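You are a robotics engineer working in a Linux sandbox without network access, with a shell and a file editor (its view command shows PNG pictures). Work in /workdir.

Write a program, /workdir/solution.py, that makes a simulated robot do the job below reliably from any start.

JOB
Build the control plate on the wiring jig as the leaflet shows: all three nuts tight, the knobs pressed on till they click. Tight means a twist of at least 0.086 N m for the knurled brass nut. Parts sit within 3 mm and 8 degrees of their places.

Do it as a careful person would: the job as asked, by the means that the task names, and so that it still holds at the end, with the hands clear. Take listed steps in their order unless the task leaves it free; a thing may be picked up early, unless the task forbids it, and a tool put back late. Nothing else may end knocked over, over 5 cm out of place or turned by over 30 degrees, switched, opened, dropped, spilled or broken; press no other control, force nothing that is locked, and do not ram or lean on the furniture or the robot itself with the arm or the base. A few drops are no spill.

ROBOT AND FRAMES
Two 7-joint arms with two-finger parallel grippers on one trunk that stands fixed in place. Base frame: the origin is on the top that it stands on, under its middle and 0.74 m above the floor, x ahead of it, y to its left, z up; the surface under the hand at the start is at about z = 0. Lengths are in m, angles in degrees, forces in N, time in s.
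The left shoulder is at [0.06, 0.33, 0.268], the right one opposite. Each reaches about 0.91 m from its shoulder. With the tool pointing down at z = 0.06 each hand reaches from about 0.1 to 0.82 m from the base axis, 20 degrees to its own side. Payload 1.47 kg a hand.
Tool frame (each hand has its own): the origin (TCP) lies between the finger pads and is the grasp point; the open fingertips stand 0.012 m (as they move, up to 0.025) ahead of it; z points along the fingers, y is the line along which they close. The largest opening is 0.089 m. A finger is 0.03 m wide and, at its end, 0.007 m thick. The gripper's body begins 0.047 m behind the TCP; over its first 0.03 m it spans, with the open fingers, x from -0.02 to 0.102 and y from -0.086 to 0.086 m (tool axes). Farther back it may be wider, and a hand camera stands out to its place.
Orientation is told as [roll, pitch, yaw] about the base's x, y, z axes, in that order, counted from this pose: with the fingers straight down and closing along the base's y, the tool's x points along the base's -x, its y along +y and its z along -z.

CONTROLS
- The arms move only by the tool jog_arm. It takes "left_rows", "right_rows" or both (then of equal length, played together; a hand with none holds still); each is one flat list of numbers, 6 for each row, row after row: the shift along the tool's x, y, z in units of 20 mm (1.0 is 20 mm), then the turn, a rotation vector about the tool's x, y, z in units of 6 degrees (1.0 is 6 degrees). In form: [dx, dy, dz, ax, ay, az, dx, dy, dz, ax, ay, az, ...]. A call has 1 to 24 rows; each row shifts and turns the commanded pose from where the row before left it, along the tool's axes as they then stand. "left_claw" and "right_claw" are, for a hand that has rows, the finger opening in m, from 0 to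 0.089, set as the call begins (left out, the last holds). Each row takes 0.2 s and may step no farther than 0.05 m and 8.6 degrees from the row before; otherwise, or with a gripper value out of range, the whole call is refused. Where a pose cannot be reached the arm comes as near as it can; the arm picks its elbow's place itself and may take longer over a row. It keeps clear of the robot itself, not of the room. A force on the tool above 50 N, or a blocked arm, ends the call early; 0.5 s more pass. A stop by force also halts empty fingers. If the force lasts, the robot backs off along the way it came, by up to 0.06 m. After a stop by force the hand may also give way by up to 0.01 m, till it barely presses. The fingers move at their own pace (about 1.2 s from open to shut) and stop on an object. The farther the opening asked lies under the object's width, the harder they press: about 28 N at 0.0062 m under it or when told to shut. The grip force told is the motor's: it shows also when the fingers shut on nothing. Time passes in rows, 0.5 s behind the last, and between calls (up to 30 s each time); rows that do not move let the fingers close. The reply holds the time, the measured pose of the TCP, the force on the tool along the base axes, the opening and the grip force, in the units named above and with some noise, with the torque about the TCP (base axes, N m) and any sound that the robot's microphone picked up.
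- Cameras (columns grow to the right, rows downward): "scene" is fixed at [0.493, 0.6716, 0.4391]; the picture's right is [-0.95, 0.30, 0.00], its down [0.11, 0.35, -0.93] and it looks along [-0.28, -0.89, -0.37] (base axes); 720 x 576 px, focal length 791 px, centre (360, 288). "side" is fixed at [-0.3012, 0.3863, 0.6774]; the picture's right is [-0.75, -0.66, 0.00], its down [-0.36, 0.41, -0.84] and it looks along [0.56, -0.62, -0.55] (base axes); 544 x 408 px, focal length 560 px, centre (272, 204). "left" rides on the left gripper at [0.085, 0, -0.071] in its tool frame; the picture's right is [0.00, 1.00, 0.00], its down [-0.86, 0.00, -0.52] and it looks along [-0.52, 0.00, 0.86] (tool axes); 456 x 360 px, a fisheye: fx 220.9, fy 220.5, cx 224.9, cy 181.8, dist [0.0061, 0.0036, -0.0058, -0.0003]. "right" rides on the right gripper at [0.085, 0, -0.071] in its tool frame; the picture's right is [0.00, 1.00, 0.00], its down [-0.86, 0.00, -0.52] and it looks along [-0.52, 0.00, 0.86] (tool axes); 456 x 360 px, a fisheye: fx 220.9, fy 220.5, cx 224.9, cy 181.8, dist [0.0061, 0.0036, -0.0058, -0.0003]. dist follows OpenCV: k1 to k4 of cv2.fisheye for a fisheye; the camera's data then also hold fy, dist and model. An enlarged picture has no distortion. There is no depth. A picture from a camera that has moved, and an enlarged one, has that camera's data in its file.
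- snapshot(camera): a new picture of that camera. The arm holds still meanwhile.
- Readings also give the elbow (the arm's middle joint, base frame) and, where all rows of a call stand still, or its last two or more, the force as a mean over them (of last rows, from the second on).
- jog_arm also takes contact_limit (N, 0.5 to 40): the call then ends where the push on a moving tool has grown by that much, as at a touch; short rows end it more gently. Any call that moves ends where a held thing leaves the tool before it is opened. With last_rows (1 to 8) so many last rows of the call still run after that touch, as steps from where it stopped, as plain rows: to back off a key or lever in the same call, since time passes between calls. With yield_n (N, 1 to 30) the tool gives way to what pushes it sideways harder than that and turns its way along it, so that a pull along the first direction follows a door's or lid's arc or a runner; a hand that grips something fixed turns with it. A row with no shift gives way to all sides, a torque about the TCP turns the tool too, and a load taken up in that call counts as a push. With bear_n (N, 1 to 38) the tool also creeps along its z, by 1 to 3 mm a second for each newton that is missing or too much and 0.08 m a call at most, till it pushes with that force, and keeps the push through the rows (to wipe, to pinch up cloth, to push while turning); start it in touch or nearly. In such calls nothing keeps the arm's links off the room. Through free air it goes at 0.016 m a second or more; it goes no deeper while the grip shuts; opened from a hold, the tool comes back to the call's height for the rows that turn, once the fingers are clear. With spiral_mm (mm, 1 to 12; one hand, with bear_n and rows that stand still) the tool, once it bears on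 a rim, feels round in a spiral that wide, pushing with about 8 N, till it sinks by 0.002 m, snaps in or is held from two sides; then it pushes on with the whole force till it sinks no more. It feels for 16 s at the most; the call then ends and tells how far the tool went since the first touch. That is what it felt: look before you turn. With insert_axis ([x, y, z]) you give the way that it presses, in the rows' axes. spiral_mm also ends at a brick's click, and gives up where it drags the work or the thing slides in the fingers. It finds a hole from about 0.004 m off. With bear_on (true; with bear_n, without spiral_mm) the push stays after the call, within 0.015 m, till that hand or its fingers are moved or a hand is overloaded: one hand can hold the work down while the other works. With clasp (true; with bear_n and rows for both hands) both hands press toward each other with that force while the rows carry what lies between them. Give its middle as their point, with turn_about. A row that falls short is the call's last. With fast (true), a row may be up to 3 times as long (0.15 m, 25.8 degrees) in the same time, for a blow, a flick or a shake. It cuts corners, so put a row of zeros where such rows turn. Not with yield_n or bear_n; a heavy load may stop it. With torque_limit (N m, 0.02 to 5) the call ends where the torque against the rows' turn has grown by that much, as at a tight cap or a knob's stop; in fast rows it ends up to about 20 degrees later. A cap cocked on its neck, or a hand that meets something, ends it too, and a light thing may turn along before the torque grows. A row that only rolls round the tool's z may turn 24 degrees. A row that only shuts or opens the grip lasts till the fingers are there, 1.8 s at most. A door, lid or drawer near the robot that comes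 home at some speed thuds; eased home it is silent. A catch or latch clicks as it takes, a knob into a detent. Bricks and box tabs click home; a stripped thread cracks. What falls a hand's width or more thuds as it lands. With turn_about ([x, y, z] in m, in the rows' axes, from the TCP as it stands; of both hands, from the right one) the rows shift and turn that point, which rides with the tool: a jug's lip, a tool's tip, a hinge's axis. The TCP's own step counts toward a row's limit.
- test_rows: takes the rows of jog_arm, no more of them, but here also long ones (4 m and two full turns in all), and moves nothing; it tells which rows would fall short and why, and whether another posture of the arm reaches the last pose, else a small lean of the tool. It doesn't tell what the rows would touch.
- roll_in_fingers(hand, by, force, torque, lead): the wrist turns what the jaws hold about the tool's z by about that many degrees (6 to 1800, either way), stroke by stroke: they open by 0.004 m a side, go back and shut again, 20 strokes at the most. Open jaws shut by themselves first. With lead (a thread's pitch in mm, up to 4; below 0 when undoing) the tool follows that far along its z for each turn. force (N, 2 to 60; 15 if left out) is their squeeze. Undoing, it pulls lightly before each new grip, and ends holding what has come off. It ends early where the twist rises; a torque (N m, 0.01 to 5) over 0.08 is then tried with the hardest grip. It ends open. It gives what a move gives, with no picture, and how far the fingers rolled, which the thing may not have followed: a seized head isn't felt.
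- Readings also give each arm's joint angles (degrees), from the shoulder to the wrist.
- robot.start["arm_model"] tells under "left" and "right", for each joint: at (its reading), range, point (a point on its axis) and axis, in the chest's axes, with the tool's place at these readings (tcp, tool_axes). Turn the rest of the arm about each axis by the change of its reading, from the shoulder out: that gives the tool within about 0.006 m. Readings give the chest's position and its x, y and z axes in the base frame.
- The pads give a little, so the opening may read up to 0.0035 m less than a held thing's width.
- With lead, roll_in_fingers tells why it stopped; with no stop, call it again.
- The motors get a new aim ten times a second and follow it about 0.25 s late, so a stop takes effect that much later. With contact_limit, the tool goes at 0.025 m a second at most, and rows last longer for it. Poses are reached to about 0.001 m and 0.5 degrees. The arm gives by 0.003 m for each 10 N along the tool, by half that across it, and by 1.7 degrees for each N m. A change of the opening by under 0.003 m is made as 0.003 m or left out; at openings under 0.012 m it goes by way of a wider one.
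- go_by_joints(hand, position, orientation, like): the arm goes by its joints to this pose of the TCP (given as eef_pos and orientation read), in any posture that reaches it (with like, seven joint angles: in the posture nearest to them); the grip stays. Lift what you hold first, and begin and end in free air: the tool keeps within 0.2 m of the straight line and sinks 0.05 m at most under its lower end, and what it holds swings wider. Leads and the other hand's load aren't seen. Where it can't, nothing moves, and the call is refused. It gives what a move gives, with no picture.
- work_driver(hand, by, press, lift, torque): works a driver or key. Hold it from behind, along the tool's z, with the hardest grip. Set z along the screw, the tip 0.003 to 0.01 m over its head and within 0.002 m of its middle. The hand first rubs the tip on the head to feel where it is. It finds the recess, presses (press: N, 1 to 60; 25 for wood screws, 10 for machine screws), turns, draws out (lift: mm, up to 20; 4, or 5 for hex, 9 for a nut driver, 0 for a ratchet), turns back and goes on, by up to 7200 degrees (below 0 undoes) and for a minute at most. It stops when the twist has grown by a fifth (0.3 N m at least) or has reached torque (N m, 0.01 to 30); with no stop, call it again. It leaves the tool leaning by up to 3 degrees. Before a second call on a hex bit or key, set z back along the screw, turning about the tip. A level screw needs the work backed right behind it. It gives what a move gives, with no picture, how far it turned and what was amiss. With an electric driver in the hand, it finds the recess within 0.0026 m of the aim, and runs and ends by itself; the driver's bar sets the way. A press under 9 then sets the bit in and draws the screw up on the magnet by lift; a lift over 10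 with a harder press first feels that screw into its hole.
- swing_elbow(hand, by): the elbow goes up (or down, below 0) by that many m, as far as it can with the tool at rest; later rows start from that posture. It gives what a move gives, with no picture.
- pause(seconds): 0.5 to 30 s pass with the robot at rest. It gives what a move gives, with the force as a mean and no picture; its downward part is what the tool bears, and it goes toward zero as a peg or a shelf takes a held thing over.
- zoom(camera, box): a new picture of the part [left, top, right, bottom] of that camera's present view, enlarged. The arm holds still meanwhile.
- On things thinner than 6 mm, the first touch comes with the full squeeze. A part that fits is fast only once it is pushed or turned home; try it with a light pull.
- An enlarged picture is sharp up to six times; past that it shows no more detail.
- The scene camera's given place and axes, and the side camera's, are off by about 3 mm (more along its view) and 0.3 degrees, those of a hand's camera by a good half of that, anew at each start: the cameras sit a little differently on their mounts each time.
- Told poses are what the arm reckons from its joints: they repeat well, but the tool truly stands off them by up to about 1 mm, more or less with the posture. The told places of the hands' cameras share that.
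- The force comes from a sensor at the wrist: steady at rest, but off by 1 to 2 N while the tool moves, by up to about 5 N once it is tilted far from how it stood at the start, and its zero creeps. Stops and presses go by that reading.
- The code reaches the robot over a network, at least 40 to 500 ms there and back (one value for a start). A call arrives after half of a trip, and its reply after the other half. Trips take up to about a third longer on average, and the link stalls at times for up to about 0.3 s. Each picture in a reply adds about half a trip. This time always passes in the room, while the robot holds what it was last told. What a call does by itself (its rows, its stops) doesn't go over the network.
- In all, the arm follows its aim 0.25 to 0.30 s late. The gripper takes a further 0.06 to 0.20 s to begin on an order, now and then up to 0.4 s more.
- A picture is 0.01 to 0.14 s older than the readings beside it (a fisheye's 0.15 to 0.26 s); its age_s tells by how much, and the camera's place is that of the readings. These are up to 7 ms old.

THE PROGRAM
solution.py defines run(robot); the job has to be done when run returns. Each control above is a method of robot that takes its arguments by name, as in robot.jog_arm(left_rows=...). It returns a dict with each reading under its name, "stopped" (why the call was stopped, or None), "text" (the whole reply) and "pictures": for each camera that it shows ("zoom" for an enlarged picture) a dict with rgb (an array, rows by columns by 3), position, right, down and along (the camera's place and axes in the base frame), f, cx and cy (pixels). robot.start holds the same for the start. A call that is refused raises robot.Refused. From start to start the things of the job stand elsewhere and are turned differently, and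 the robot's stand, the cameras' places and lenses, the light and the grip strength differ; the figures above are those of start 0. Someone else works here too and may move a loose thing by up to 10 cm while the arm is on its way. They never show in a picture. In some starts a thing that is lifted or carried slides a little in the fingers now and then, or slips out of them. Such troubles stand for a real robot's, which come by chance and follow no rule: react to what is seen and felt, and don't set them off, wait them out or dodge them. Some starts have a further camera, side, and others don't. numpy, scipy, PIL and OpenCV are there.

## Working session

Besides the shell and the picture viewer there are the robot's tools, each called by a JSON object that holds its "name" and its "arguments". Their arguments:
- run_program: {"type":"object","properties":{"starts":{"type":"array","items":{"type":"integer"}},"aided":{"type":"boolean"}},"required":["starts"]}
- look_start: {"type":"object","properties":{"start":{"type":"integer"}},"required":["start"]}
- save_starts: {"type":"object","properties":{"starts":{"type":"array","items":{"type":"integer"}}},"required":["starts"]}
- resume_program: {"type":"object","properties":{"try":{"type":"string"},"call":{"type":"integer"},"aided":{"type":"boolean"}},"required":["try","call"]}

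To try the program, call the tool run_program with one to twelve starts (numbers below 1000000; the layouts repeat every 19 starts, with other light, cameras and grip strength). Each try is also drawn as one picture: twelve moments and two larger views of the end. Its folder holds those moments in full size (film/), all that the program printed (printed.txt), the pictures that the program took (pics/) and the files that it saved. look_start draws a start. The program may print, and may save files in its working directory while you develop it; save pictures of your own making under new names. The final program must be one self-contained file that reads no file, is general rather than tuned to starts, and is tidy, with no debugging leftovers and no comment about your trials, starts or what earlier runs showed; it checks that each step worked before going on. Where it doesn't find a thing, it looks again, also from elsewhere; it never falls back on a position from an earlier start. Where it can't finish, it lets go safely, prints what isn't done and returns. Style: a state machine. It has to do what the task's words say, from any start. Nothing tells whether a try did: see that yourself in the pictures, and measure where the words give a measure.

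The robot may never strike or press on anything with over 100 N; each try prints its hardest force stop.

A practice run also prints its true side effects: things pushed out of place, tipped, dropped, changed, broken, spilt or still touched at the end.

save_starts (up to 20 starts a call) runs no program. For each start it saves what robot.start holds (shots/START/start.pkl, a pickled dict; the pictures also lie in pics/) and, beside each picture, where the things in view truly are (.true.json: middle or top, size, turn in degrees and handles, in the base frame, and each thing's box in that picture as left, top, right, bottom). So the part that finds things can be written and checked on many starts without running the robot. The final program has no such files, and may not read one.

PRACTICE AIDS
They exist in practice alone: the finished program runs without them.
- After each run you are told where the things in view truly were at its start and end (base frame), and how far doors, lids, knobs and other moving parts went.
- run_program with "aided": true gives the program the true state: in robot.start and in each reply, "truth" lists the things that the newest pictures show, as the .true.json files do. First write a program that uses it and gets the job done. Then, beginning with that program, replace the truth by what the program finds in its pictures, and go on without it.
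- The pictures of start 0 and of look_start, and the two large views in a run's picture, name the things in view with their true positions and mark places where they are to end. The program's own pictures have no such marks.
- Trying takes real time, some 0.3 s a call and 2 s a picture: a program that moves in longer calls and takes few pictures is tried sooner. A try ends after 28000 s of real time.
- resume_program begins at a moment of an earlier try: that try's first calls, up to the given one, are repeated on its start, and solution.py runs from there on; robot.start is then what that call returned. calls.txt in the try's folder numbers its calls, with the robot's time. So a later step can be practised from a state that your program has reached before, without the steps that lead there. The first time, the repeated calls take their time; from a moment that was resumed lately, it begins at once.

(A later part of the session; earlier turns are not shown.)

```bash
cd /workdir && cat src/40_survey.py
```

```text
# ------------------------------------------------------------------ the survey of the table

MAP_ORIGIN, MAP_SIZE = np.array([-60.0, -540.0]), (680, 900)       # maps have a pixel per mm, rows along x
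UNSEEN = (-2.0, 0.0, 0.0)       # the tint of places that no picture shows
TILE = 125.0                    # half the side of the patch of table that one survey picture is for


def map_point(row, column, z):
    return at_height(MAP_ORIGIN + [row, column], z)


class Survey:
    """Pictures of the whole table from above, and what they show."""

    def __init__(self, tiles):
        self.tiles = tiles          # pairs of a patch's middle and its picture

    def picture_of(self, point):
        return min(self.tiles, key=lambda tile: apart(tile[0], point))[1]

    def patches(self, z):
        """Each picture redrawn from straight above for things at this height, with its window in the map."""
        for middle, picture in self.tiles:
            low = np.maximum(np.round(middle[:2] - TILE - MAP_ORIGIN), 0).astype(int)
            high = np.minimum(low + 2 * int(TILE), MAP_SIZE)
            x, y = np.meshgrid(*[np.arange(low[k], high[k]) + MAP_ORIGIN[k] for k in (0, 1)], indexing="ij")
            pixels = picture.project(np.stack([x, y, np.full_like(x, z)], -1))
            shown = ((pixels > 2) & (pixels < picture.size - 3)).all(-1)
            smooth = cv2.GaussianBlur(picture.rgb.astype(np.float32), (0, 0), 0.5 * picture.pixels_per_mm(middle))
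            logs = np.log(picture.sample(smooth, np.clip(pixels, 0, picture.size - 1)) + 10)
            yield picture, np.s_[low[0]:high[0], low[1]:high[1]], logs, shown

    def tints(self, z):
        """Like patches, but giving how much brighter, redder and yellower than the table each place is."""
        patches = [(picture, window, logs @ np.float32([[1, 1, 0], [0, -1, 1], [0, 0, -1]]), shown)
                   for picture, window, logs, shown in self.patches(z)]
        table = np.median(np.concatenate([tint[shown][::20] for _, _, tint, shown in patches]), axis=0)
        for picture, window, tint, shown in patches:
            wood = shown & (abs(tint - table)[..., 1:] < 0.07).all(-1)
            yield picture, window, tint - (np.median(tint[wood], axis=0) if wood.mean() > 0.1 else table), shown

    def tint_map(self, z):
        whole = np.full(MAP_SIZE + (3,), UNSEEN, np.float32)
        for _, window, tint, shown in self.tints(z):
            whole[window][shown] = tint[shown]
        return cv2.blur(whole, (3, 3))

    def flat_shape(self, shape, z, yaws, rolls=(0,)):
        """The place where a shape, with its origin at this height, fits best, and its score."""
        points, tangents = shape.outline(1e4 * UP)
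        maps = np.zeros((8,) + MAP_SIZE, np.float32)
        for _, window, logs, shown in self.patches(z + points[:, 2].mean()):
            found = direction_maps(cv2.Sobel(logs, -1, 0, 1) / 8, cv2.Sobel(logs, -1, 1, 0) / 8, 3) * shown
            maps[(slice(None),) + window] = np.maximum(maps[(slice(None),) + window], found)
        maps = np.pad(maps[:, ::2, ::2], ((0, 0), (60, 60), (60, 60)))
        rows, columns = MAP_SIZE[0] // 2, MAP_SIZE[1] // 2
        best, best_score = None, -1.0
        for roll, yaw in product(rolls, yaws):
            R = turn("yz", (roll, yaw))
            normals = np.cross(tangents @ R.T, UP)
            scores = np.zeros((rows, columns), np.float32)
            for (i, j, _), k in zip(np.round(points @ R.T / 2).astype(int) + 60, direction_of(normals)):
                scores += maps[k, i:i + rows, j:j + columns]
            if scores.max() / len(points) > best_score:
                row, column = np.unravel_index(scores.argmax(), scores.shape)
                best, best_score = Body(shape, map_point(2 * row, 2 * column, z), R), scores.max() / len(points)
        return fit([picture for _, picture in self.tiles], best, [2, 2, 0, 0, 0, 2], reach=2.5), float(best_score)

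    def spots(self, kind):
        """Places whose colour stands out as this kind's does."""
        weights, inner, outer, least, z = SPOT_LOOKS[kind]
        spots = []
        for picture, window, tint, shown in self.tints(z):
            look = np.pad(tint @ np.float32(weights), outer, mode="edge")
            rings = []
            for radius in (inner, outer):
                offsets = np.round(ring(radius, 0, count=16)[:, :2]).astype(int) + outer
                rings.append(np.sort([look[i:i + shown.shape[0], j:j + shown.shape[1]] for i, j in offsets], axis=0))
            strength = cv2.GaussianBlur(rings[0][3:10].mean(0) - rings[1][7:13].mean(0), (0, 0), 1.5)
            spots += self.peaks(strength * shown / least, picture, window, z)
        return self.strongest(spots)

    def oddities(self):
        """Places where something small stands out from its surroundings, whatever its colour."""
        spots = []
        for picture, window, logs, shown in self.patches(8):
            levels = np.uint8(np.clip(60 * logs - 100, 0, 255))
            odd = cv2.absdiff(levels, cv2.medianBlur(levels, 41)).max(2)
            spots += self.peaks(cv2.GaussianBlur(np.float32(np.minimum(odd, 20)), (0, 0), 5) * shown / 4, picture, window, 8)
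        return self.strongest(spots)

    @staticmethod
    def peaks(strength, picture, window, z):
        """The peaks over 1 in a patch's map: each one's strength, its point, and the picture."""
        found = np.argwhere((strength > 1) & (strength == cv2.dilate(strength, np.ones((15, 15), np.uint8))))
        return [(float(strength[row, column]), map_point(row + window[0].start, column + window[1].start, z), picture)
                for row, column in found if 8 < min(row, column, strength.shape[0] - row, strength.shape[1] - column)]

    @staticmethod
    def strongest(spots):
        kept = []
        for spot in sorted(spots, key=lambda spot: -spot[0]):
            if all(apart(spot[1], other[1]) > 14 for other in kept):
                kept.append(spot)
        return kept

    @staticmethod
    def blobs(mask, least_area):
        """The points, in mm, of each large patch of the mask."""
        mask = cv2.morphologyEx(mask.astype(np.uint8), cv2.MORPH_OPEN, np.ones((4, 4), np.uint8))
        count, labels, sizes, _ = cv2.connectedComponentsWithStats(mask)
        return [np.float32(np.argwhere(labels == k) + MAP_ORIGIN)
                for k in range(1, count) if sizes[k, cv2.CC_STAT_AREA] > least_area]

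    def boards(self):
        """The brown boards that lie on the table."""
        boards, tint = [], self.tint_map(BOARD_TOP - 3)
        for points in self.blobs((tint[..., 1] > 0.05) & (tint[..., 1] + tint[..., 2] > 0.17), 3500):
            middle, size, angle = cv2.minAreaRect(points)
            half = np.array(size) / 2 - 1
            boards.append(Body(Shape(boxes=[(np.r_[-half, 0], np.r_[half, BOARD_TOP])]),
                               at_height(middle, 0), turn("z", angle)))
        return boards

    @cached_property
    def bare(self):
        """A map of where the bare table shows."""
        tint = self.tint_map(0)
        bare = (tint[..., 0] > -0.6) & (abs(tint[..., 1]) < 0.09) & (abs(tint[..., 2]) < 0.12)
        return cv2.morphologyEx(bare.astype(np.uint8), cv2.MORPH_CLOSE, np.ones((3, 3), np.uint8))

    @cached_property
    def right_edge(self):
        """The y at which the table meets the wall, or else at which the map ends."""
        return MAP_ORIGIN[1] + np.argmax(self.bare[200:560].mean(0) > 0.4)

    def wall(self):
        return Body(Shape(boxes=[([-900, -900, -900], [2000, self.right_edge, 2000])]), np.zeros(3))

    def leaflets(self):
        """The leaflets that stand at the far side, each as a slab that leans back from its foot."""
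        tint = self.tint_map(0)
        paper = (tint[..., 1] + tint[..., 2] < -0.12) & (tint[..., 0] > -0.8)
        paper[:, :int(self.right_edge + 15 - MAP_ORIGIN[1])] = False
        leaflets = []
        for points in self.blobs(paper, 800):
            if points[:, 0].max() < 560 or np.ptp(points[:, 1]) < 25:
                continue
            front = points[np.unique(points[:, 1], return_index=True)[1]].astype(float)
            apart_by = len(front) // 3
            slope = np.median((front[apart_by:, 0] - front[:-apart_by, 0]) / apart_by)
            off = front[:, 0] - slope * front[:, 1]
            foot = front[abs(off - np.median(off)) < 3]
            if len(foot) > 10:
                half = apart(foot[0], foot[-1]) / 2 + 10
                leaflets.append(Body(Shape(boxes=[([0, -half, -200], [150, half, 305])]),
                                     at_height((foot[0] + foot[-1]) / 2, 0),
                                     turn("z", -np.degrees(np.arctan(slope))) @ turn("y", 25)))
        return [one for one in leaflets if all(other.distance(one.p) > 0 for other in leaflets if other is not one)]

    def room(self, known):
        """A map of how far each place is from anything that is not bare table, leaving out the known bodies."""
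        bare = self.bare.copy()
        for body in known:
            hull = cv2.convexHull(np.int32(body.hull[:, 1::-1] - MAP_ORIGIN[::-1]))
            cv2.polylines(cv2.fillConvexPoly(bare, hull, 1), [hull], True, 1, 24)
        return cv2.distanceTransform(np.pad(bare, 1), cv2.DIST_L2, 5)[1:-1, 1:-1]


# For each kind: the blend of tints that marks it, a radius on it and one around it, the least
# contrast between the two, and the height at which it is looked for.
SPOT_LOOKS = {"pot": ([0, -0.5, -1], 6, 20, 0.12, 12.0),
              "nut": ([0, -1, 1], 6, 12, 0.15, 24.0),
              "knob": ([-1, 0, 0], 5, 17, 0.5, 12.0)}
```

```bash
cd /workdir && cat src/50_bench.py
```

```text
# ------------------------------------------------------------------ what lies on the table

@dataclass(frozen=True)
class Kind:
    shape: Shape
    middle: float               # the height on its axis of the middle of its bulk
    grip_z: float               # the height on its axis at which it is held
    width: float                # between the jaws
    extent: tuple               # a box that takes in the part: half sides, bottom and top
    leans: tuple                # at which it can rest on level ground
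    seats: tuple                # the heights at which its bottom may be, once it is on the jig
    count: int


KINDS = {"pot": Kind(POT, 7.0, 18.6, 9.0, (22, 14, 0, SHAFT_TOP), (0, 90, 113, 135), (POCKET_FLOOR,), 3),
         "plate": Kind(PLATE, PLATE_THICK / 2, PLATE_THICK / 2, 34.0, (20, 86, 0, PLATE_THICK), (0,), (PLATE_DOWN,), 1),
         "nut": Kind(NUT, 3.0, 3.0, 16.4, (12, 12, 0, 18), (0, 90), (NUT_DOWN, 32, NUT_LANDED), 3),
         "knob": Kind(KNOB, 9.0, 9.0, 18.7, (13, 13, 0, KNOB_HEIGHT), (0, 90, 180), (KNOB_DOWN, KNOB_LANDED), 3)}
PROPPED = (20, 35, 50, 65, 135, 160)        # leans of a part that has fallen against something
IN_POCKET = (POCKET_FLOOR, 15.5)        # the heights of a pot in a pocket: seated, and with its lugs on the rim

# What the hands keep off unseen: the table, its part that isn't surveyed, and the robot's own stands.
TABLE = Body(Shape(boxes=[([-900, -900, -900], [2000, 2000, 0])]), np.zeros(3))
BEYOND = Body(Shape(boxes=[([150, 300, 0], [2000, 2000, 60]), ([450, 250, 0], [2000, 2000, 300])]), np.zeros(3))
STANDS = [Body(Shape(cylinders=[(68, 0, 20), (60, 20, 330)]), at_height(shoulder, 0)) for shoulder in SHOULDER.values()]
STANDS.append(Body(Shape(cylinders=[(58, 0, 130)]), np.array([-10.0, 0.0, 0.0])))


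@dataclass(eq=False)
class Thing:
    """A loose part."""
    kind: str
    body: Body
    floor: float                # the height of what it stands on
    score: float = 1.0          # how well its outline fitted the picture
    regrips: int = 0            # how often it has been put down and taken anew
    eye: np.ndarray = None      # from where the survey saw it

    @property
    def middle(self):
        return self.body.point([0, 0, KINDS[self.kind].middle])

    @property
    def posture(self):
        return "upright" if self.body.lean < 45 else "lying" if self.body.lean < 150 else "inverted"

    @property
    def ground(self):
        """The height of what is under fingers that take it."""
        return {NUT_ON_PEG: BOARD_TOP, REST_TOP: 0.0, **dict.fromkeys(IN_POCKET, JIG_TOP)}.get(self.floor, self.floor)

    def sighted_at(self, z):
        """Where its middle is if that lies at this height, along the line on which it was seen."""
        return at_height(self.middle, z) if self.eye is None else along_ray(self.eye, self.middle, z)


def resting(kind, R, point, floor):
    """A part that is turned like this, with its middle over the point and its lowest edge on the floor."""
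    body = Body(POT_BODY if kind == "pot" else KINDS[kind].shape, -KINDS[kind].middle * R[:, 2], R)
    return body.shifted(at_height(point, floor - body.hull[:, 2].min()))


def comes_to_rest(kind, body, floor):
    """How a part will stand when it is let go like this."""
    lean = min(KINDS[kind].leans + (180,) * (kind == "nut"), key=lambda lean: abs(lean - body.lean))
    R = turn("yz", (lean, bearing(body.R[:, 2]) if lean % 180 else body.yaw))
    rested = resting(kind, R, body.point([0, 0, KINDS[kind].middle]), floor)
    return rested if lean % 180 else replace(rested, shape=body.shape)


def top_as_before(nut, before):
    """A nut looks alike from both sides: which is its top follows from how it lay before."""
    top = before.body.R[:, 2]
    if before.posture == "lying" and nut.posture != "lying":
        top = -np.sign((nut.middle - before.middle) @ top) * UP
    return nut.body if nut.body.R[:, 2] @ top >= 0 else upside_down(nut.body)


def upside_down(nut):
    return Body(NUT, nut.point([0, 0, NUT_HEIGHT]), nut.R @ turn("x", 180))


def plate_has_room(plate, others):
    """Whether the plate can lie like this without passing through the table or through other things."""
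    inner = plate.point(PLATE.hull * [0.7, 0.95, 0] + 1.5 * UP)
    return inner[:, 2].min() > -2 and all(other.distance(inner).min() > 0 for other in others)


def shows_lugs(picture, pot):
    return len(picture.outline(pot)[0]) > len(picture.outline(replace(pot, shape=POT_BODY))[0]) + 15


def find_in_hand(picture, expected, kind):
    """The held part as the picture shows it, and its support; it may have slid between the pads.

    One picture tells little of a small part's distance, so that is taken to hang as low as it was gripped.
    """
    axes, middle, guesses = picture.tool_axes, expected.point([0, 0, kind.grip_z]), []
    for along, tilt in product(np.arange(-12, 12.1, 0.75), range(-24, 25, 4)):
        spin = swivel(np.radians(tilt) * axes[:, 1])
        guesses.append(Body(expected.shape, middle + along * axes[:, 0] + spin @ (expected.p - middle), spin @ expected.R))
    found, _ = picture.search(guesses, 0, 1.5)
    if kind.shape is POT and shows_lugs(picture, found):
        turned = [found.turned(yaw) for yaw in range(-44, 45, 2)]
        found, _ = picture.search([pot for pot in turned if shows_lugs(picture, pot)], 1, 0.5)
    doubt = {PLATE: [2, 1, 2, 1, 3, 2], POT: [2, 1, 0, 1, 3, 4]}.get(kind.shape, [2, 1, 0, 1, 3, 0])
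    bodies = [fit([picture], body, doubt, axes=axes) for body in (expected, found)]
    scores = [picture.support(body) for body in bodies]
    best = int(scores[1] > scores[0] + 0.05)
    return bodies[best], scores[best]


class Bench:
    """What is known of the table and of the work on the jig."""

    def __init__(self):
        self.jig = self.rest = self.wall = self.room = None
        self.boards, self.leaflets, self.pegs, self.loose = [], [], [], []
        self.spoilt, self.sought = [], []       # grasps that have been tried, and parts that were looked for in vain
        self.fitted = {kind: {} for kind in KINDS}      # for each kind, the bodies by pocket

    def pocket(self, slot, z):
        return at_height(self.jig.point([0, PITCH * slot, 0]), z + self.jig.p[2] - JIG_TOP)

    def place(self, kind, slot):
        return Body(KINDS[kind].shape, self.pocket(slot, KINDS[kind].seats[0]), self.jig.R)

    def due(self):
        """The kind of part that is to be fitted next, or None."""
        return next((name for name, kind in KINDS.items() if len(self.fitted[name]) < kind.count), None)

    def doubtful(self):
        """The places on the jig at which a mishap may have changed something; the pots' unless the plate is on."""
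        kind, pots = self.due(), list(self.fitted["pot"])
        if kind is not None:
            yield from [(kind, slot) for slot in SLOTS[:KINDS[kind].count] if slot not in self.fitted[kind]]
        if not self.fitted["plate"]:
            yield from [("pot", slot) for slot in pots]

    def best_seen(self, kind):
        """The loose parts of this kind that were seen best, as many as are still needed."""
        parts = sorted((thing for thing in self.loose if thing.kind == kind), key=lambda thing: -thing.score)
        return parts[:KINDS[kind].count - len(self.fitted[kind])]

    def in_the_way(self):
        """The loose parts that are needed next or were seen well enough to be moved aside."""
        return [thing for kind in KINDS for thing in self.best_seen(kind) if thing.score > 0.45 or kind == self.due()]

    def on_jig(self):
        return [thing for thing in self.in_the_way()
                if thing.middle[2] > JIG_TOP - 3 and self.jig.distance(at_height(thing.middle, 1)) == 0]

    def candidates(self, kind):
        """The parts to take next: those of this kind, but first what lies on the jig or on the plate."""
        parts = self.on_jig() or self.best_seen(kind)
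        plates = [thing for thing in parts if thing.kind == "plate"]
        riders = [thing for thing in self.in_the_way() for plate in plates
                  if thing.floor > plate.body.p[2] + 1 and plate.body.distance(at_height(thing.middle, thing.floor)) < 2]
        return riders or plates or parts

    def built(self):
        return [body for bodies in self.fitted.values() for body in bodies.values()]

    def fixtures(self):
        return [body for body in (self.jig, self.rest, *self.boards) if body is not None]

    def props(self):
        """What a loose part may stand on or lean against."""
        plates = [thing.body for thing in self.loose if thing.kind == "plate"] + list(self.fitted["plate"].values())
        return self.fixtures() + plates

    def obstacles(self, but=None):
        loose = [thing.body for thing in self.loose if thing is not but]
        return self.fixtures() + [self.wall, BEYOND] + STANDS + self.leaflets + self.pegs + self.built() + loose

    def floors(self, sighted, middle):
        """The heights on which a sighted part may stand, if its middle is this far above them."""
        floors = [0.0]
        for prop in self.props():
            top = JIG_TOP if prop is self.jig else prop.p[2] + prop.shape.hull[:, 2].max()
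            point = sighted.sighted_at(top + middle)
            if prop.distance(at_height(point, top - 1)) < 2:
                floors += [top, NUT_ON_PEG] if sighted.kind == "nut" and top == BOARD_TOP else [top]
                if sighted.kind == "pot" and min(apart(point, self.pocket(slot, 0)) for slot in SLOTS) < 15:
                    floors += IN_POCKET
        return floors

    def hypotheses(self, sighted, picture, radius, leans):
        """For each lean and each floor, the pose of a sighted part that fits the picture best, and its handicap.

        That grows with the distance from the line of sight, with the share of the part that would be hidden
        and, for rare poses, with the picture's coarseness.
        """
        kind, step = sighted.kind, max(0.6, 1.6 / picture.pixels_per_mm(sighted.middle))
        near = self.props() + [body for body in self.built() if body.shape is not PLATE]
        near = [body for body in near if body.distance(sighted.middle) < 45]
        for lean in leans:
            rotations = [turn("yz", (lean, yaw)) for yaw in (range(0, 360, 15) if lean % 180 else [0])]
            middle = Thing(kind, resting(kind, rotations[0], np.zeros(3), 0), 0).middle[2]
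            for floor in self.floors(sighted, middle):
                centre = sighted.sighted_at(floor + middle)
                body, _ = picture.search([resting(kind, R, centre, floor) for R in rotations], radius, step, near)
                aslant = lean % 180 or floor in IN_POCKET
                doubt = [2, 2, 0, 5, 5, 8] if aslant else [2, 2, 0, 0, 0, 8 * (kind == "pot")]
                if kind == "pot":
                    body = replace(fit([picture], body, doubt, others=near) if lean else body, shape=POT)
                    body, _ = picture.search([body.turned(yaw) for yaw in range(0, 360, 8)], step, step, near)
                thing = Thing(kind, fit([picture], body, doubt, others=near), floor, eye=sighted.eye)
                gaps = [body.distance(thing.middle) for body in near if not (body is self.jig and floor in IN_POCKET)]
                if min(gaps, default=99) > max(2.5, KINDS[kind].middle - 2):
                    rare = lean == 180 or lean not in KINDS[kind].leans or kind == "nut" and floor == BOARD_TOP
                    rare = lean > 65 if floor in IN_POCKET else rare
                    seen = len(picture.outline(thing.body, near)[0])
                    whole = max(1, *(len(picture.outline(body)[0]) for body in (thing.body, Body(thing.body.shape, thing.body.p))))
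                    thing.score = picture.support(thing.body, near)
                    yield thing, min(0.03 * apart(thing.middle, centre), 0.2) + 0.4 * (1 - seen / whole) + 0.2 * step * rare

    def recognise(self, sighted, picture, radius):
        """The likeliest pose of a sighted part."""
        rated = [(replace(sighted, score=0.0), 1.0), *self.hypotheses(sighted, picture, radius, KINDS[sighted.kind].leans)]
        if max(thing.score for thing, _ in rated) < 0.7 and min(prop.distance(sighted.middle) for prop in self.props()) < 16:
            rated += self.hypotheses(sighted, picture, radius, PROPPED[:4] if sighted.kind == "nut" else PROPPED)
        return max(rated, key=lambda entry: entry[0].score - entry[1])[0]

    def recognise_plate(self, thing, picture):
        """The plate near where it was thought to be; off its rest it may lie at any height and aslant."""
        others, was = [other.body for other in self.loose if other is not thing], thing.body
        body, _ = picture.search([was.turned(yaw) for yaw in range(-4, 5)], 8, 1, others)
        bodies = [fit([picture], body, [2, 2, 0.3, 0, 0, 2], others=others)]
        if picture.support(bodies[0], others) < 0.75:
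            solids = self.fixtures() + self.built()
            for z in range(0, 50, 4):
                guesses = [Body(PLATE, thing.sighted_at(z), turn("xyz", (pitch, roll, was.yaw)))
                           for pitch, roll in product(range(-15, 16, 3), range(-60, 61, 15))]
                facing = [guess for guess in guesses if guess.own(picture.eye)[2] > np.linalg.norm(guess.p - picture.eye) / 2]
                body = fit([picture], picture.search(facing, 9, 1.5, others)[0], [3, 3, 3, 6, 6, 3], reach=3, others=others)
                if plate_has_room(body, solids):
                    bodies.append(body)
        body = max(bodies, key=lambda body: picture.support(body, others))
        on_jig = self.jig.distance(at_height(body.p, 1)) < 20 and body.hull[:, 2].min() > JIG_TOP - 4
        floor = thing.floor if body is bodies[0] else JIG_TOP if on_jig else 0.0
        return Thing("plate", body, floor, picture.support(body, others))

    def look_again(self, thing, arm):
        """Corrects what is known of a loose part by a close picture; tells whether it is still there."""
        if thing.kind == "plate":
            picture = arm.look(thing.body.point(1.15 * corners(*KINDS["plate"].extent)))
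            seen = self.recognise_plate(thing, picture)
        else:
            picture = arm.look_at(thing.middle, 14 + max(KINDS[thing.kind].extent[:2]))
            seen = self.recognise(thing, picture, 12)
        log(f"look {thing.kind} lean {seen.body.lean:.0f} to {bearing(seen.body.R[:, 2]):.0f} {seen.middle} moved {seen.middle - thing.middle} yaw {seen.body.yaw:.0f} floor {seen.floor:.0f} s{seen.score:.2f}") #D
        show(picture, "look", seen.body) #D
        if 0.4 < seen.score < thing.score - 0.15 and thing.posture == "lying" and apart(seen.middle, thing.middle) < 3:
            return True         # seen from one end, a lying part shows its bearing less well than it did before
        if seen.score < 0.52:
            return False
        thing.body = top_as_before(seen, thing) if thing.kind == "nut" else seen.body
        thing.floor, thing.score = seen.floor, seen.score
        return True

    def find_stem(self, shape, slot, picture, others):
        """Where the threaded stem of a fitted pot stands."""
        stem, _ = picture.search([Body(shape, self.pocket(slot, POCKET_FLOOR))], 5, 0.5, others)
        stem = fit([picture], stem, [1, 1, 0.1, 0, 0, 0], reach=1, others=others)
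        log(f"stem {stem.p - self.pocket(slot, POCKET_FLOOR)} s{picture.support(stem, others):.2f}") #D
        show(picture, "stem", stem, others=others) #D
        if picture.support(stem, others) < 0.55:
            raise Trouble("the pot's stem is not in sight")
        return stem

    def find_seated(self, kind, slot, picture):
        """The part of this kind that the picture shows at its place on the jig, or None."""
        place = self.place(kind, slot)
        if kind == "nut":
            body, score = self.find_threaded_nut(slot, picture)
        else:
            others = {"pot": [self.jig], "plate": [body for body in self.built() if body.shape is not PLATE]}.get(kind, [])
            body, _ = picture.search([place.turned(yaw) for yaw in (range(-6, 7) if kind == "plate" else [0])], 5, 0.5, others)
            doubt = {"pot": [1, 1, 0.2, 2, 2, 4], "plate": [1, 1, 0.2, 1, 1, 2], "knob": [1, 1, 0.2, 0, 0, 0]}[kind]
            body = fit([picture], body, doubt, reach=1, others=others)
            score = picture.support(body, others)
            if kind == "pot":
                score = min(score, 0.15 + picture.support(replace(body, shape=SHAFT)))
        log(f"seated? {kind} {slot} off {body.p - place.p} lean {body.lean:.1f} yaw {wrap(body.yaw - place.yaw):.1f} s{score:.2f}") #D
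        show(picture, "seat", body) #D
        return body if score > 0.58 and body.lean < 4 and apart(body.p, place.p) < 5 else None

    def find_threaded_nut(self, slot, picture):
        """A nut around this pocket's stem, and its support; the shaft's end tells how high it sits."""
        stem = Body(SHAFT, self.pocket(slot, POCKET_FLOOR))
        nuts = [Body(NUT, self.pocket(slot, z)) for z in KINDS["nut"].seats]
        nut, _ = picture.search(nuts, 5, 0.5, [stem])
        nut = fit([picture], nut, [1, 1, 0, 0, 0, 0], reach=1, others=[replace(stem, p=at_height(nut.p, stem.p[2]))])
        top = nut.point([0, 0, NUT_HEIGHT])
        stems = [replace(stem, p=at_height(along_ray(picture.eye, top, z + NUT_HEIGHT), stem.p[2])) for z in np.arange(27, 39, 0.25)]
        scores = [picture.support(stem) for stem in stems]
        best = int(np.argmax(scores))
        nut = Body(NUT, at_height(stems[best].p, 27 + 0.25 * best))
        log(f"   shaft s{scores[best]:.2f}") #D
        return nut, min(picture.support(nut, [stems[best]]) + 0.1, scores[best] + 0.15)

    def take_in(self, survey):
        """Replaces what was known of the loose things by what the survey shows."""
        self.loose, self.wall, self.boards, self.leaflets = [], survey.wall(), survey.boards(), survey.leaflets()
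        rest, score = survey.flat_shape(REST, REST_TOP, range(-90, 90, 3))
        log(f"rest {rest.p} {rest.yaw:.0f} s{score:.2f}") #D
        if score > 0.7:
            self.rest = rest
        if not self.fitted["plate"]:
            self.find_plate(survey)
        for kind in ("knob", "pot", "nut"):
            for strength, point, picture in survey.spots(kind)[:16]:
                self.note(kind, point, picture, min(strength, 1.6) / 1.6)
        for slot in set(SLOTS) - set(self.fitted["pot"]):       # a pot in a pocket may be half covered
            pocket = self.pocket(slot, JIG_TOP)
            self.note("pot", pocket, survey.picture_of(pocket), 0.6, postures=("upright",))
        if self.due() == "nut":     # a nut that mirrors the light may be as pale as the table
            for _, point, picture in survey.oddities():
                self.note("nut", point, picture, 0.55, postures=("upright",))
        self.loose = [thing for thing in self.loose if thing.score > 0.45 or thing in self.best_seen(thing.kind)]
        self.pegs = [peg for peg in self.pegs if any(board.distance(peg.p) == 0 for board in self.boards)]
        self.pegs += [Body(PEG, at_height(thing.body.p, 1)) for thing in self.loose
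                      if thing.kind == "nut" and thing.floor in (BOARD_TOP, NUT_ON_PEG)]
        self.room = survey.room([thing.body for thing in self.loose if thing.score > 0.5])

    def note(self, kind, point, picture, credit, postures=("upright", "lying", "inverted")):
        """Adds the part at a spot of the survey, if it is likely enough; less so where one was looked for in vain."""
        if self.explains(picture, point):
            return
        spot = Thing(kind, Body(KINDS[kind].shape, point - KINDS[kind].middle * UP), 0.0, eye=picture.eye)
        thing = self.recognise(spot, picture, 7)
        thing.score *= credit
        if thing.score > 0.33 and thing.posture in postures:
            thing.score *= 0.6 ** sum(old.kind == kind and apart(old.middle, thing.middle) < 10 for old in self.sought)
            self.loose.append(thing)

    def find_plate(self, survey):
        """From above, the plate's height hardly shows: it is taken to lie level, as low as other things let it."""
        found = [survey.flat_shape(PLATE, REST_TOP, range(-90, 90, 3))]
        if found[0][1] < 0.7:
            found += [survey.flat_shape(PLATE, 40, range(-90, 90, 3)), survey.flat_shape(PLATE, 11, range(-90, 90, 3), (-45, 45))]
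        body, score = max(found, key=lambda entry: entry[1])
        log(f"plate {[(b.p, round(b.yaw), round(s, 2)) for b, s in found]}") #D
        if score > 0.45:
            self.rest = self.rest or Body(REST, at_height(body.p, REST_TOP), turn("z", body.yaw))
            for floor in (0.0, REST_TOP, JIG_TOP, PLATE_DOWN, POCKET_FLOOR + SHAFT_TOP):
                body = Body(PLATE, at_height(body.p, floor), turn("z", body.yaw))
                if plate_has_room(body, self.fixtures() + self.built()):
                    break
            self.loose.append(Thing("plate", body, floor, score))

    def explains(self, picture, point):
        """Whether something known already lies where the picture shows this point."""
        ray = np.array([along_ray(picture.eye, point, z) for z in range(2, 58, 4)])
        small = [thing.body for thing in self.loose if thing.kind != "plate"]
        small += [body for body in self.built() if body.shape is not PLATE]
        return (any(body.distance(ray).min() < 1 for body in small) or self.wall.distance(point) < 5
                or any(body.shape.hides(body.own(ray[2:3]), body.own(picture.eye))[0] for body in self.leaflets + STANDS))

    def room_at(self, points):
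        """How far each of these places on the table is from anything else."""
        cells = np.clip(np.round(points[:, :2] - MAP_ORIGIN).astype(int), 0, np.array(MAP_SIZE) - 1)
        low = np.c_[points[:, :2], np.full(len(points), 3.0)]
        return np.min([self.room[tuple(cells.T)]] + [body.distance(low) for body in self.obstacles()], axis=0)

    def free_spots(self, radius):
        """Places on the bare table with this much room around them, the handiest first."""
        spots = np.array([[x, y, 0.0] for x in range(160, 460, 20) for y in range(-320, 200, 20)])
        room, reach = self.room_at(spots), np.hypot(*(spots - SHOULDER["left"])[:, :2].T)
        cost = abs(reach - 430) / 8 - np.minimum(room, radius + 45)
        chosen = []
        for k in np.argsort(cost):
            if room[k] > radius and 260 < reach[k] < 640 and all(apart(spots[k], other) > 55 for other in chosen):
                chosen.append(spots[k])
        return chosen
```

```bash
cd /workdir && cat src/60_plan.py
```

```text
# ------------------------------------------------------------------ planning grasps and ways

TRAVEL_HEIGHT = 108.0           # of the TCP: what it carries then clears the finished plate
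HOVER = 42.0                    # how far above a grasp the hand takes its last look
LANDING = 22.0                  # from how far above the table a part is put down by feel
STROKE = 288.0                  # how far the wrist turns a nut at a time
FLIP_FROM, FLIP_TO = 60.0, -20.0        # tilts that tip a held part over; it settles the rest by itself
PIN_OPENING = 10.0              # of fingers that press on a part to drag it
AROUND, SLANTS, SHIFTS = range(0, 360, 15), (12, -12, 22, -22, 34, 45), (0, 4, -4, 8, -8, 10, -10, 12, -12)
NO_GRASP = 100.0                # the cost of a part that cannot be taken


@lru_cache
def hand_points(opening):
    """Points on the outside of the fingers, the gripper, its camera and the wrist, in tool axes."""
    tip, points = tip_ahead(opening), []
    for side, up in product((-1, 1), (0, 5, 10, 16, 23, 32, 42)):
        inner, link = opening / 2, np.interp(up, [0, 25, 45], [7, 13, 20])
        points += [[x, side * (inner + y), tip - up] for x in (-15, -10, -5, 0, 5, 10, 15) for y in (0, 7)]
        points += [[x, side * (inner + link), tip - up] for x in (-8, 0, 8)]
    points += product((-27, 0, 27), (-68, -34, 0, 34, 68), (-42,))
    points += product((-38, 0, 38), (-52, 0, 52), (-100, -150))
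    points += product((-60,), (-20, 20), (-82, -128))
    points += product((66, 104), (-18, 18), (-56, -94))
    rings = [ring(radius, z, count=20)[:, :3] for radius, z in ((60, -170), (110, -200), (126, -247), (110, -295))]
    return np.concatenate([np.array(points, float)] + rings)


def clearance(poses, openings, obstacles, load=np.zeros((0, 3))):
    """For each pose, how far the hand and the points of its load stay from the obstacles."""
    openings = np.broadcast_to(np.ceil(openings), len(poses))
    points = np.array([pose.p + np.r_[hand_points(opening), load] @ pose.R.T for pose, opening in zip(poses, openings)])
    return np.min([body.distance(points).min(1) for body in obstacles], axis=0)


@dataclass
class Grasp:
    pose: Pose
    width: float                # of the part between the jaws
    then_tilt: float            # the tilt at which the part is put down again, if it must be
    cost: float
    opening: float = PIN_OPENING
    slide: np.ndarray = None    # the way that the part is dragged, if it is not gripped


def grasp_at(thing, point, width, yaw, tilt, aside, overlap, then_tilt, cost):
    """The grasp that has a point of the part this far aside of the pads' middle and behind their tips."""
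    tip = tip_ahead(width)
    pose = Pose.placing([aside, 0, tip - overlap], point, yaw, tilt)
    lowest_corner = pose.p[2] + tip * pose.R[2, 2] - 15 * abs(pose.R[2, 0])
    return Grasp(pose.shifted(max(0, thing.ground + 1.2 - lowest_corner) * UP), width, then_tilt, cost)


def plate_grasps(plate):
    """Grasps across the plate, unless it stands on its edge."""
    body = plate.body
    roll = abs(body.R[2, 0])
    return [grasp_at(plate, body.point([0, y, PLATE_THICK / 2]), KINDS["plate"].width * np.sqrt(1 - roll ** 2),
                     bearing(body.R[:, 1]) + side, 0, 0, 2.6 + 17 * roll, 0, abs(y) / 25)
            for side, y in product((0, 180), range(-64, 65, 4)) if roll < 0.7]


def stem_grasps(pot):
    """Grasps by the thread: the fingertips come down to an upright pot's face, and keep beside a lying one's."""
    body, kind = pot.body, KINDS["pot"]
    if pot.posture == "upright":
        rise = 13 * np.sin(np.radians(body.lean))
        holds = [(yaw, 0, 0, kind.grip_z - POT_FACE - rise, 0, abs(wrap(yaw - body.yaw - 180)) / 120) for yaw in AROUND]
        holds += [(yaw, tilt, -10 * np.sign(tilt), 1.2 - rise, tilt, 10 + abs(tilt) / 10)
                  for yaw, tilt in product(AROUND, SLANTS)]
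    else:
        top, aside = bearing(body.R[:, 2]), 11.5 - 8 * np.cos(np.radians(body.lean))
        holds = [(top + 180, 0, -aside, 4.9, FLIP_FROM, 0), (top, 0, aside, 4.9, 0, 10)] if body.lean < 120 else []
    return [grasp_at(pot, body.point([0, 0, kind.grip_z]), kind.width, *hold) for hold in holds]


def bulk_grasps(thing):
    """Grasps across a whole part: level pads overlap its middle, tilted ones hold it near their lower corner.

    A part that does not stand upright is best taken so that it can be tipped over.
    """
    top = bearing(thing.body.R[:, 2]) if thing.body.lean % 180 > 5 else 0
    ready = thing.body.lean < 10
    holds = [(top + yaw, 0, shift, 0, 10 * (not ready) + abs(shift) / 4) for yaw, shift in product(AROUND, SHIFTS)]
    holds += [(top + yaw, tilt, 0, tilt, 12 - 2 * ready + abs(tilt) / 10) for yaw, tilt in product(AROUND, SLANTS)]
    if thing.posture == "inverted":
        holds += [(top + yaw, FLIP_FROM, 0, FLIP_TO, 0) for yaw in AROUND]
    if thing.posture == "lying" and (thing.kind != "pot" or thing.body.lean >= 120):
        holds += [(top, FLIP_FROM, 0, FLIP_TO, 0), (top, 50, 0, FLIP_TO, 2.5), (top + 180, 0, -10, FLIP_FROM, 4)]
    overlap, corner = {"pot": (8.0, (8, 5.0)), "knob": (4.5, (8, 3.5)),
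                       "nut": (1.8, (10, 3.0) if thing.posture == "lying" else (12.5, 2.0))}[thing.kind]
    grasps, hull = [], thing.body.hull - thing.middle
    for yaw, tilt, shift, then_tilt, cost in holds:
        across = hull @ level(yaw + 90)
        point = thing.middle + (across.min() + across.max()) / 2 * level(yaw + 90)
        on_pads = (-corner[0] * np.sign(tilt), corner[1]) if tilt else (shift, overlap)
        skew = max(0, np.ptp(across) - KINDS[thing.kind].width)
        grasps.append(grasp_at(thing, point, np.ptp(across), yaw, tilt, *on_pads, then_tilt, cost + skew / 2))
    return grasps


def usable(grasps, arm, bench):
    """Those of the grasps that the arm may reach and that have not been tried before."""
    return [grasp for grasp in grasps if arm.may_reach(grasp.pose) and not any(
        abs(wrap(grasp.pose.yaw - bad.yaw, 180)) < 25 and apart(grasp.pose.p, bad.p) < 6 for bad in bench.spoilt)]


def awkwardness(pose, arm):
    winding = arm.winding(pose)
    return max(0, abs(winding - 180) - 110) / 40 + abs(winding - arm.winding(arm.pose)) / 400


def grasps_for(thing, arm, bench, obstacles):
    """The grasps that keep the hand clear of the obstacles, the best first."""
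    if thing.kind != "pot":
        grasps = plate_grasps(thing) if thing.kind == "plate" else bulk_grasps(thing)
    elif thing.body.lean < 10:
        grasps = [grasp for grasp in stem_grasps(thing)
                  if grasp.pose.tilt or 25 < winding_at_jig(bench, grasp.pose.yaw - thing.body.yaw) < 335]
    else:
        grasps = stem_grasps(thing) + bulk_grasps(thing)
    grasps, clear = usable(grasps, arm, bench), []
    for play, penalty in ((10, 0), (5, 2)) if grasps else ():
        gaps = clearance([grasp.pose for grasp in grasps], [grasp.width + play for grasp in grasps], obstacles)
        clear += [replace(grasp, opening=grasp.width + play,
                          cost=grasp.cost + penalty + awkwardness(grasp.pose, arm) + 1.5 * max(0, 5 - gap))
                  for grasp, gap in zip(grasps, gaps) if gap > 0.7]
    return sorted(clear, key=lambda grasp: grasp.cost)


def grasp_cost(thing, arm, bench, obstacles):
    return min((grasp.cost for grasp in grasps_for(thing, arm, bench, obstacles)), default=NO_GRASP)


def pins_on(thing):
    """Poses with the fingertips on top of a part; a lying one is best nested between them."""
    hull, top = thing.body.hull, bearing(thing.body.R[:, 2])
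    for yaw, aside in product(range(0, 360, 30), (0, 9, -9)):
        middle = thing.middle + aside * level(top + yaw)
        under = (hull - middle) @ turn("z", top + yaw)
        under = hull[(abs(under[:, 0]) < 16) & (abs(abs(under[:, 1]) - 9) < 4.5)]
        pose = Pose(at_height(middle, under[:, 2].max(initial=middle[2]) + TIP), top + yaw)
        yield Grasp(pose, 0, 0, abs(aside) / 3 + abs(wrap(yaw, 180)) / 30 * (thing.posture == "lying"))


def drags_for(thing, arm, bench):
    """Ways to slide a part to where it can be gripped, the shortest first; a short one may push the plate's rest along."""
    obstacles, pins = bench.obstacles(thing), usable(pins_on(thing), arm, bench)
    core = thing.middle + 0.9 * (thing.body.hull - thing.middle) + UP
    for length in (10, 18, 30, 50, 80, 120) if pins else ():
        drags = []
        for slide in (length * level(bench.jig.yaw + angle) for angle in np.arange(0, 360, 22.5)):
            track = np.linspace(0, 1, 2 + length // 10)[:, None] * slide
            inside = [(body.distance(core + track[:, None]) == 0).sum(1) for body in obstacles]
            hit = [body for body, counts in zip(obstacles, inside) if counts.max() > counts[0]]
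            under = at_height(thing.middle + slide, thing.floor - 2)
            falls = all(body.distance(under) > 0 for body in bench.fixtures() + [TABLE])
            if falls or any(body is not bench.rest or length > 20 for body in hit):
                continue
            then = Thing(thing.kind, comes_to_rest(thing.kind, thing.body.shifted(slide), thing.floor), thing.floor)
            cost = grasp_cost(then, arm, bench, [body.shifted(slide) if hit and body is bench.rest else body
                                                 for body in obstacles])
            for pin in pins if cost < NO_GRASP else ():
                if clearance([pin.pose.shifted(shift) for shift in track], PIN_OPENING, obstacles).min() > 1.5:
                    drags.append(replace(pin, cost=pin.cost + cost + awkwardness(pin.pose, arm), slide=slide))
        yield from sorted(drags, key=lambda drag: drag.cost)


def winding_at_jig(bench, yaw_on_pot):
    """The left wrist's winding when a pot, held at this yaw from its lugs, is over the jig."""
    return (bench.jig.yaw + yaw_on_pot - bearing(bench.jig.p - SHOULDER["left"])) % 360


def rolling_yaw(bench):
    """The yaw from which the left wrist has room for a whole stroke on a nut."""
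    return bearing(bench.jig.p - SHOULDER["left"]) + 180 + STROKE / 2


def hub_pose(arm, height, winding):
    """A pose over the middle of the table, from which the arm gets anywhere."""
    heading = -55 if arm.name == "left" else 42
    return Pose(at_height(arm.shoulder + 400 * level(heading), height), heading + np.clip(winding, 20, 340))


def beside(arm):
    return Pose(at_height(arm.shoulder + [300, 0, 0], 420), 90)


def park(arm):
    """Folds the arm upward over its own shoulder, out of the other one's way."""
    arm.move(beside(arm))
    arm.call("swing_elbow", hand=arm.name, by=0.3)
    arm.move(Pose(at_height(arm.shoulder + [70, 0, 0], 560), 90))


def survey_poses(from_elsewhere):
    """The middles of the table's patches, each with a pose from which the left camera sees it."""
    shift = np.array([15, -45, -30]) * from_elsewhere
    strips = [(70, 205, 18), (270, 270, 12), (470, 345, 5)]       # the patch's x, the camera's x, the tilt
    for y in (190, -10, -210, -410):
        for x, eye_x, tilt in strips:
            eye = np.array([eye_x, np.clip(y, -110 if x > 400 else -150, 130), 400]) + shift
            yield np.array([x, y, 0.0]), Pose.placing(CAMERA_PLACE, eye, 0, tilt)
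        strips.reverse()


def routes(arm, here, goal, lowest):
    """Ways over everything, each from above the one pose to above the other; the plainest first."""
    for height, detour in product((lowest, TRAVEL_HEIGHT + 70), (None, "turned", "upright")):
        ends = [pose.at_height(max(pose.p[2], height)) for pose in (here, goal)]
        hubs = [hub_pose(arm, pose.p[2], arm.winding(pose)) for pose in ends if detour]
        if detour == "turned":      # to and from the hub, the hand stays turned as it is at the ends
            hubs = [replace(hub_pose(arm, hub.p[2], arm.winding(hub) + wrap(pose.yaw - hub.yaw)), tilt=min(pose.tilt, 25))
                    for hub, pose in zip(hubs, ends)]
        yield [ends[0], *hubs, ends[1]]


def find_way(arm, bench, goal, *then, lowest=TRAVEL_HEIGHT):
    """Poses that lead over everything to the goal, from where the arm can go on as given; or None."""
    here, obstacles = arm.pose, bench.obstacles()
    if abs(arm.winding(goal) - arm.winding(here)) < 20:
        if then and apart(here.p, goal.p) < 40:
            return [goal] if arm.reaches(goal, *then) else None
        if apart(here.p, goal.p) < 15 and abs(here.tilt - goal.tilt) < 2:
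            return [goal]
    for way in routes(arm, here, goal, lowest):
        steps = [step for step in arm.path(way, 40, 20) if step.p[2] >= min(way[0].p[2], way[-1].p[2])]
        margin = min(10.0, 0.9 * clearance([way[0], way[-1]], 30, obstacles).min())
        if clearance(steps, 30, obstacles).min() > margin and arm.reaches(*way, goal, *then):
            return way + [goal]
    return None


def hugging(arm, bench, way, held, margin):
    """The same way with the held part kept low, so that it has not far to fall if it slips."""
    if len(way) == 1:
        return way
    steps = [step for step in arm.path(way[:-1], 15) if step.p[2] > min(way[0].p[2], way[-2].p[2]) - 0.1]
    obstacles, sinks, clear = bench.obstacles() + [TABLE], np.zeros(len(steps)), np.ones(len(steps), bool)
    for sink in range(6, 100, 6):
        clear &= clearance([step.shifted(-sink * UP) for step in steps], arm.opening, obstacles, held.hull) > margin
        sinks[clear] = sink
        if not clear.any():
            break
    low = [step.shifted(-sink * UP) for step, sink in zip(steps, minimum_filter1d(sinks, 3))] + way[-1:]
    return low if arm.reaches(*low[::len(low) // 8 + 1], low[-1]) else way


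def choose_grasp(thing, arm, bench):
    """The best grasp, or else drag, that the arm can reach, and the way to just above it; or two Nones."""
    failed = []
    for grasp in chain(grasps_for(thing, arm, bench, bench.obstacles(thing)), drags_for(thing, arm, bench)):
        pose = grasp.pose
        if not any(pose.tilt == other.tilt and abs(wrap(pose.yaw - other.yaw)) < 40 for other in failed):
            end = pose if grasp.slide is None else pose.shifted(grasp.slide)
            way = find_way(arm, bench, pose.shifted(HOVER * UP), pose, end, end.at_height(TRAVEL_HEIGHT))
            if way is not None:
                return grasp, way
            failed.append(pose)
    return None, None


def placings(thing, held, tilt, arm, bench):
    """Poses that put a held part on a free place, each with the part as it then comes to rest.

    A steeply tilted hand had better not point away from the shoulder, where the wrist may flip.
    """
    kind = KINDS[thing.kind]
    places = [(spot, range(0, 360, 30)) for spot in bench.free_spots(min(np.hypot(*kind.extent[:2]) + 12, 40))[:8]]
    if thing.kind == "plate":
        places.append((bench.rest.p, [bench.rest.yaw + 90, bench.rest.yaw + 270]))
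    elif thing.floor == 0 and apart(thing.middle, arm.p) < 40:
        places.insert(0, (at_height(thing.middle, 0), [arm.pose.yaw]))
    for spot, yaws in places:
        for yaw in sorted(yaws, key=lambda yaw: abs(abs(arm.winding(Pose(spot, yaw)) - 180) - 70 * (tilt > 30))):
            pose = Pose.placing(held.point([0, 0, kind.middle]), spot, yaw, tilt)
            body = Body(held.shape, pose.p + pose.R @ held.p, pose.R @ held.R)
            pose = pose.shifted((spot[2] - body.hull[:, 2].min()) * UP)
            free = spot[2] or min(bench.room_at(body.hull).min(), clearance([pose], arm.opening + 9, bench.obstacles())[0]) > 6
            if free and arm.may_reach(pose):
                yield pose, Thing(thing.kind, comes_to_rest(thing.kind, body, spot[2]), spot[2])


def choose_place(thing, held, tilt, arm, left, bench):
    """The way to just above a place where the left hand can take the held part well, and that place's height."""
    def way_to(pose):
        return find_way(arm, bench, pose.shifted(LANDING * UP), pose, pose.at_height(TRAVEL_HEIGHT))

    second_best = []
    for pose, then in placings(thing, held, tilt, arm, bench):
        cost = grasp_cost(then, left, bench, bench.obstacles())
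        way = way_to(pose) if cost < 2 else None
        if way is not None:
            return way, then.floor
        if cost >= 2:
            second_best.append((cost, pose, then.floor))
    for _, pose, floor in sorted(second_best, key=lambda option: option[0]):
        way = way_to(pose)
        if way is not None:
            return way, floor
    raise Trouble(f"there is no place to put the {thing.kind}")
```

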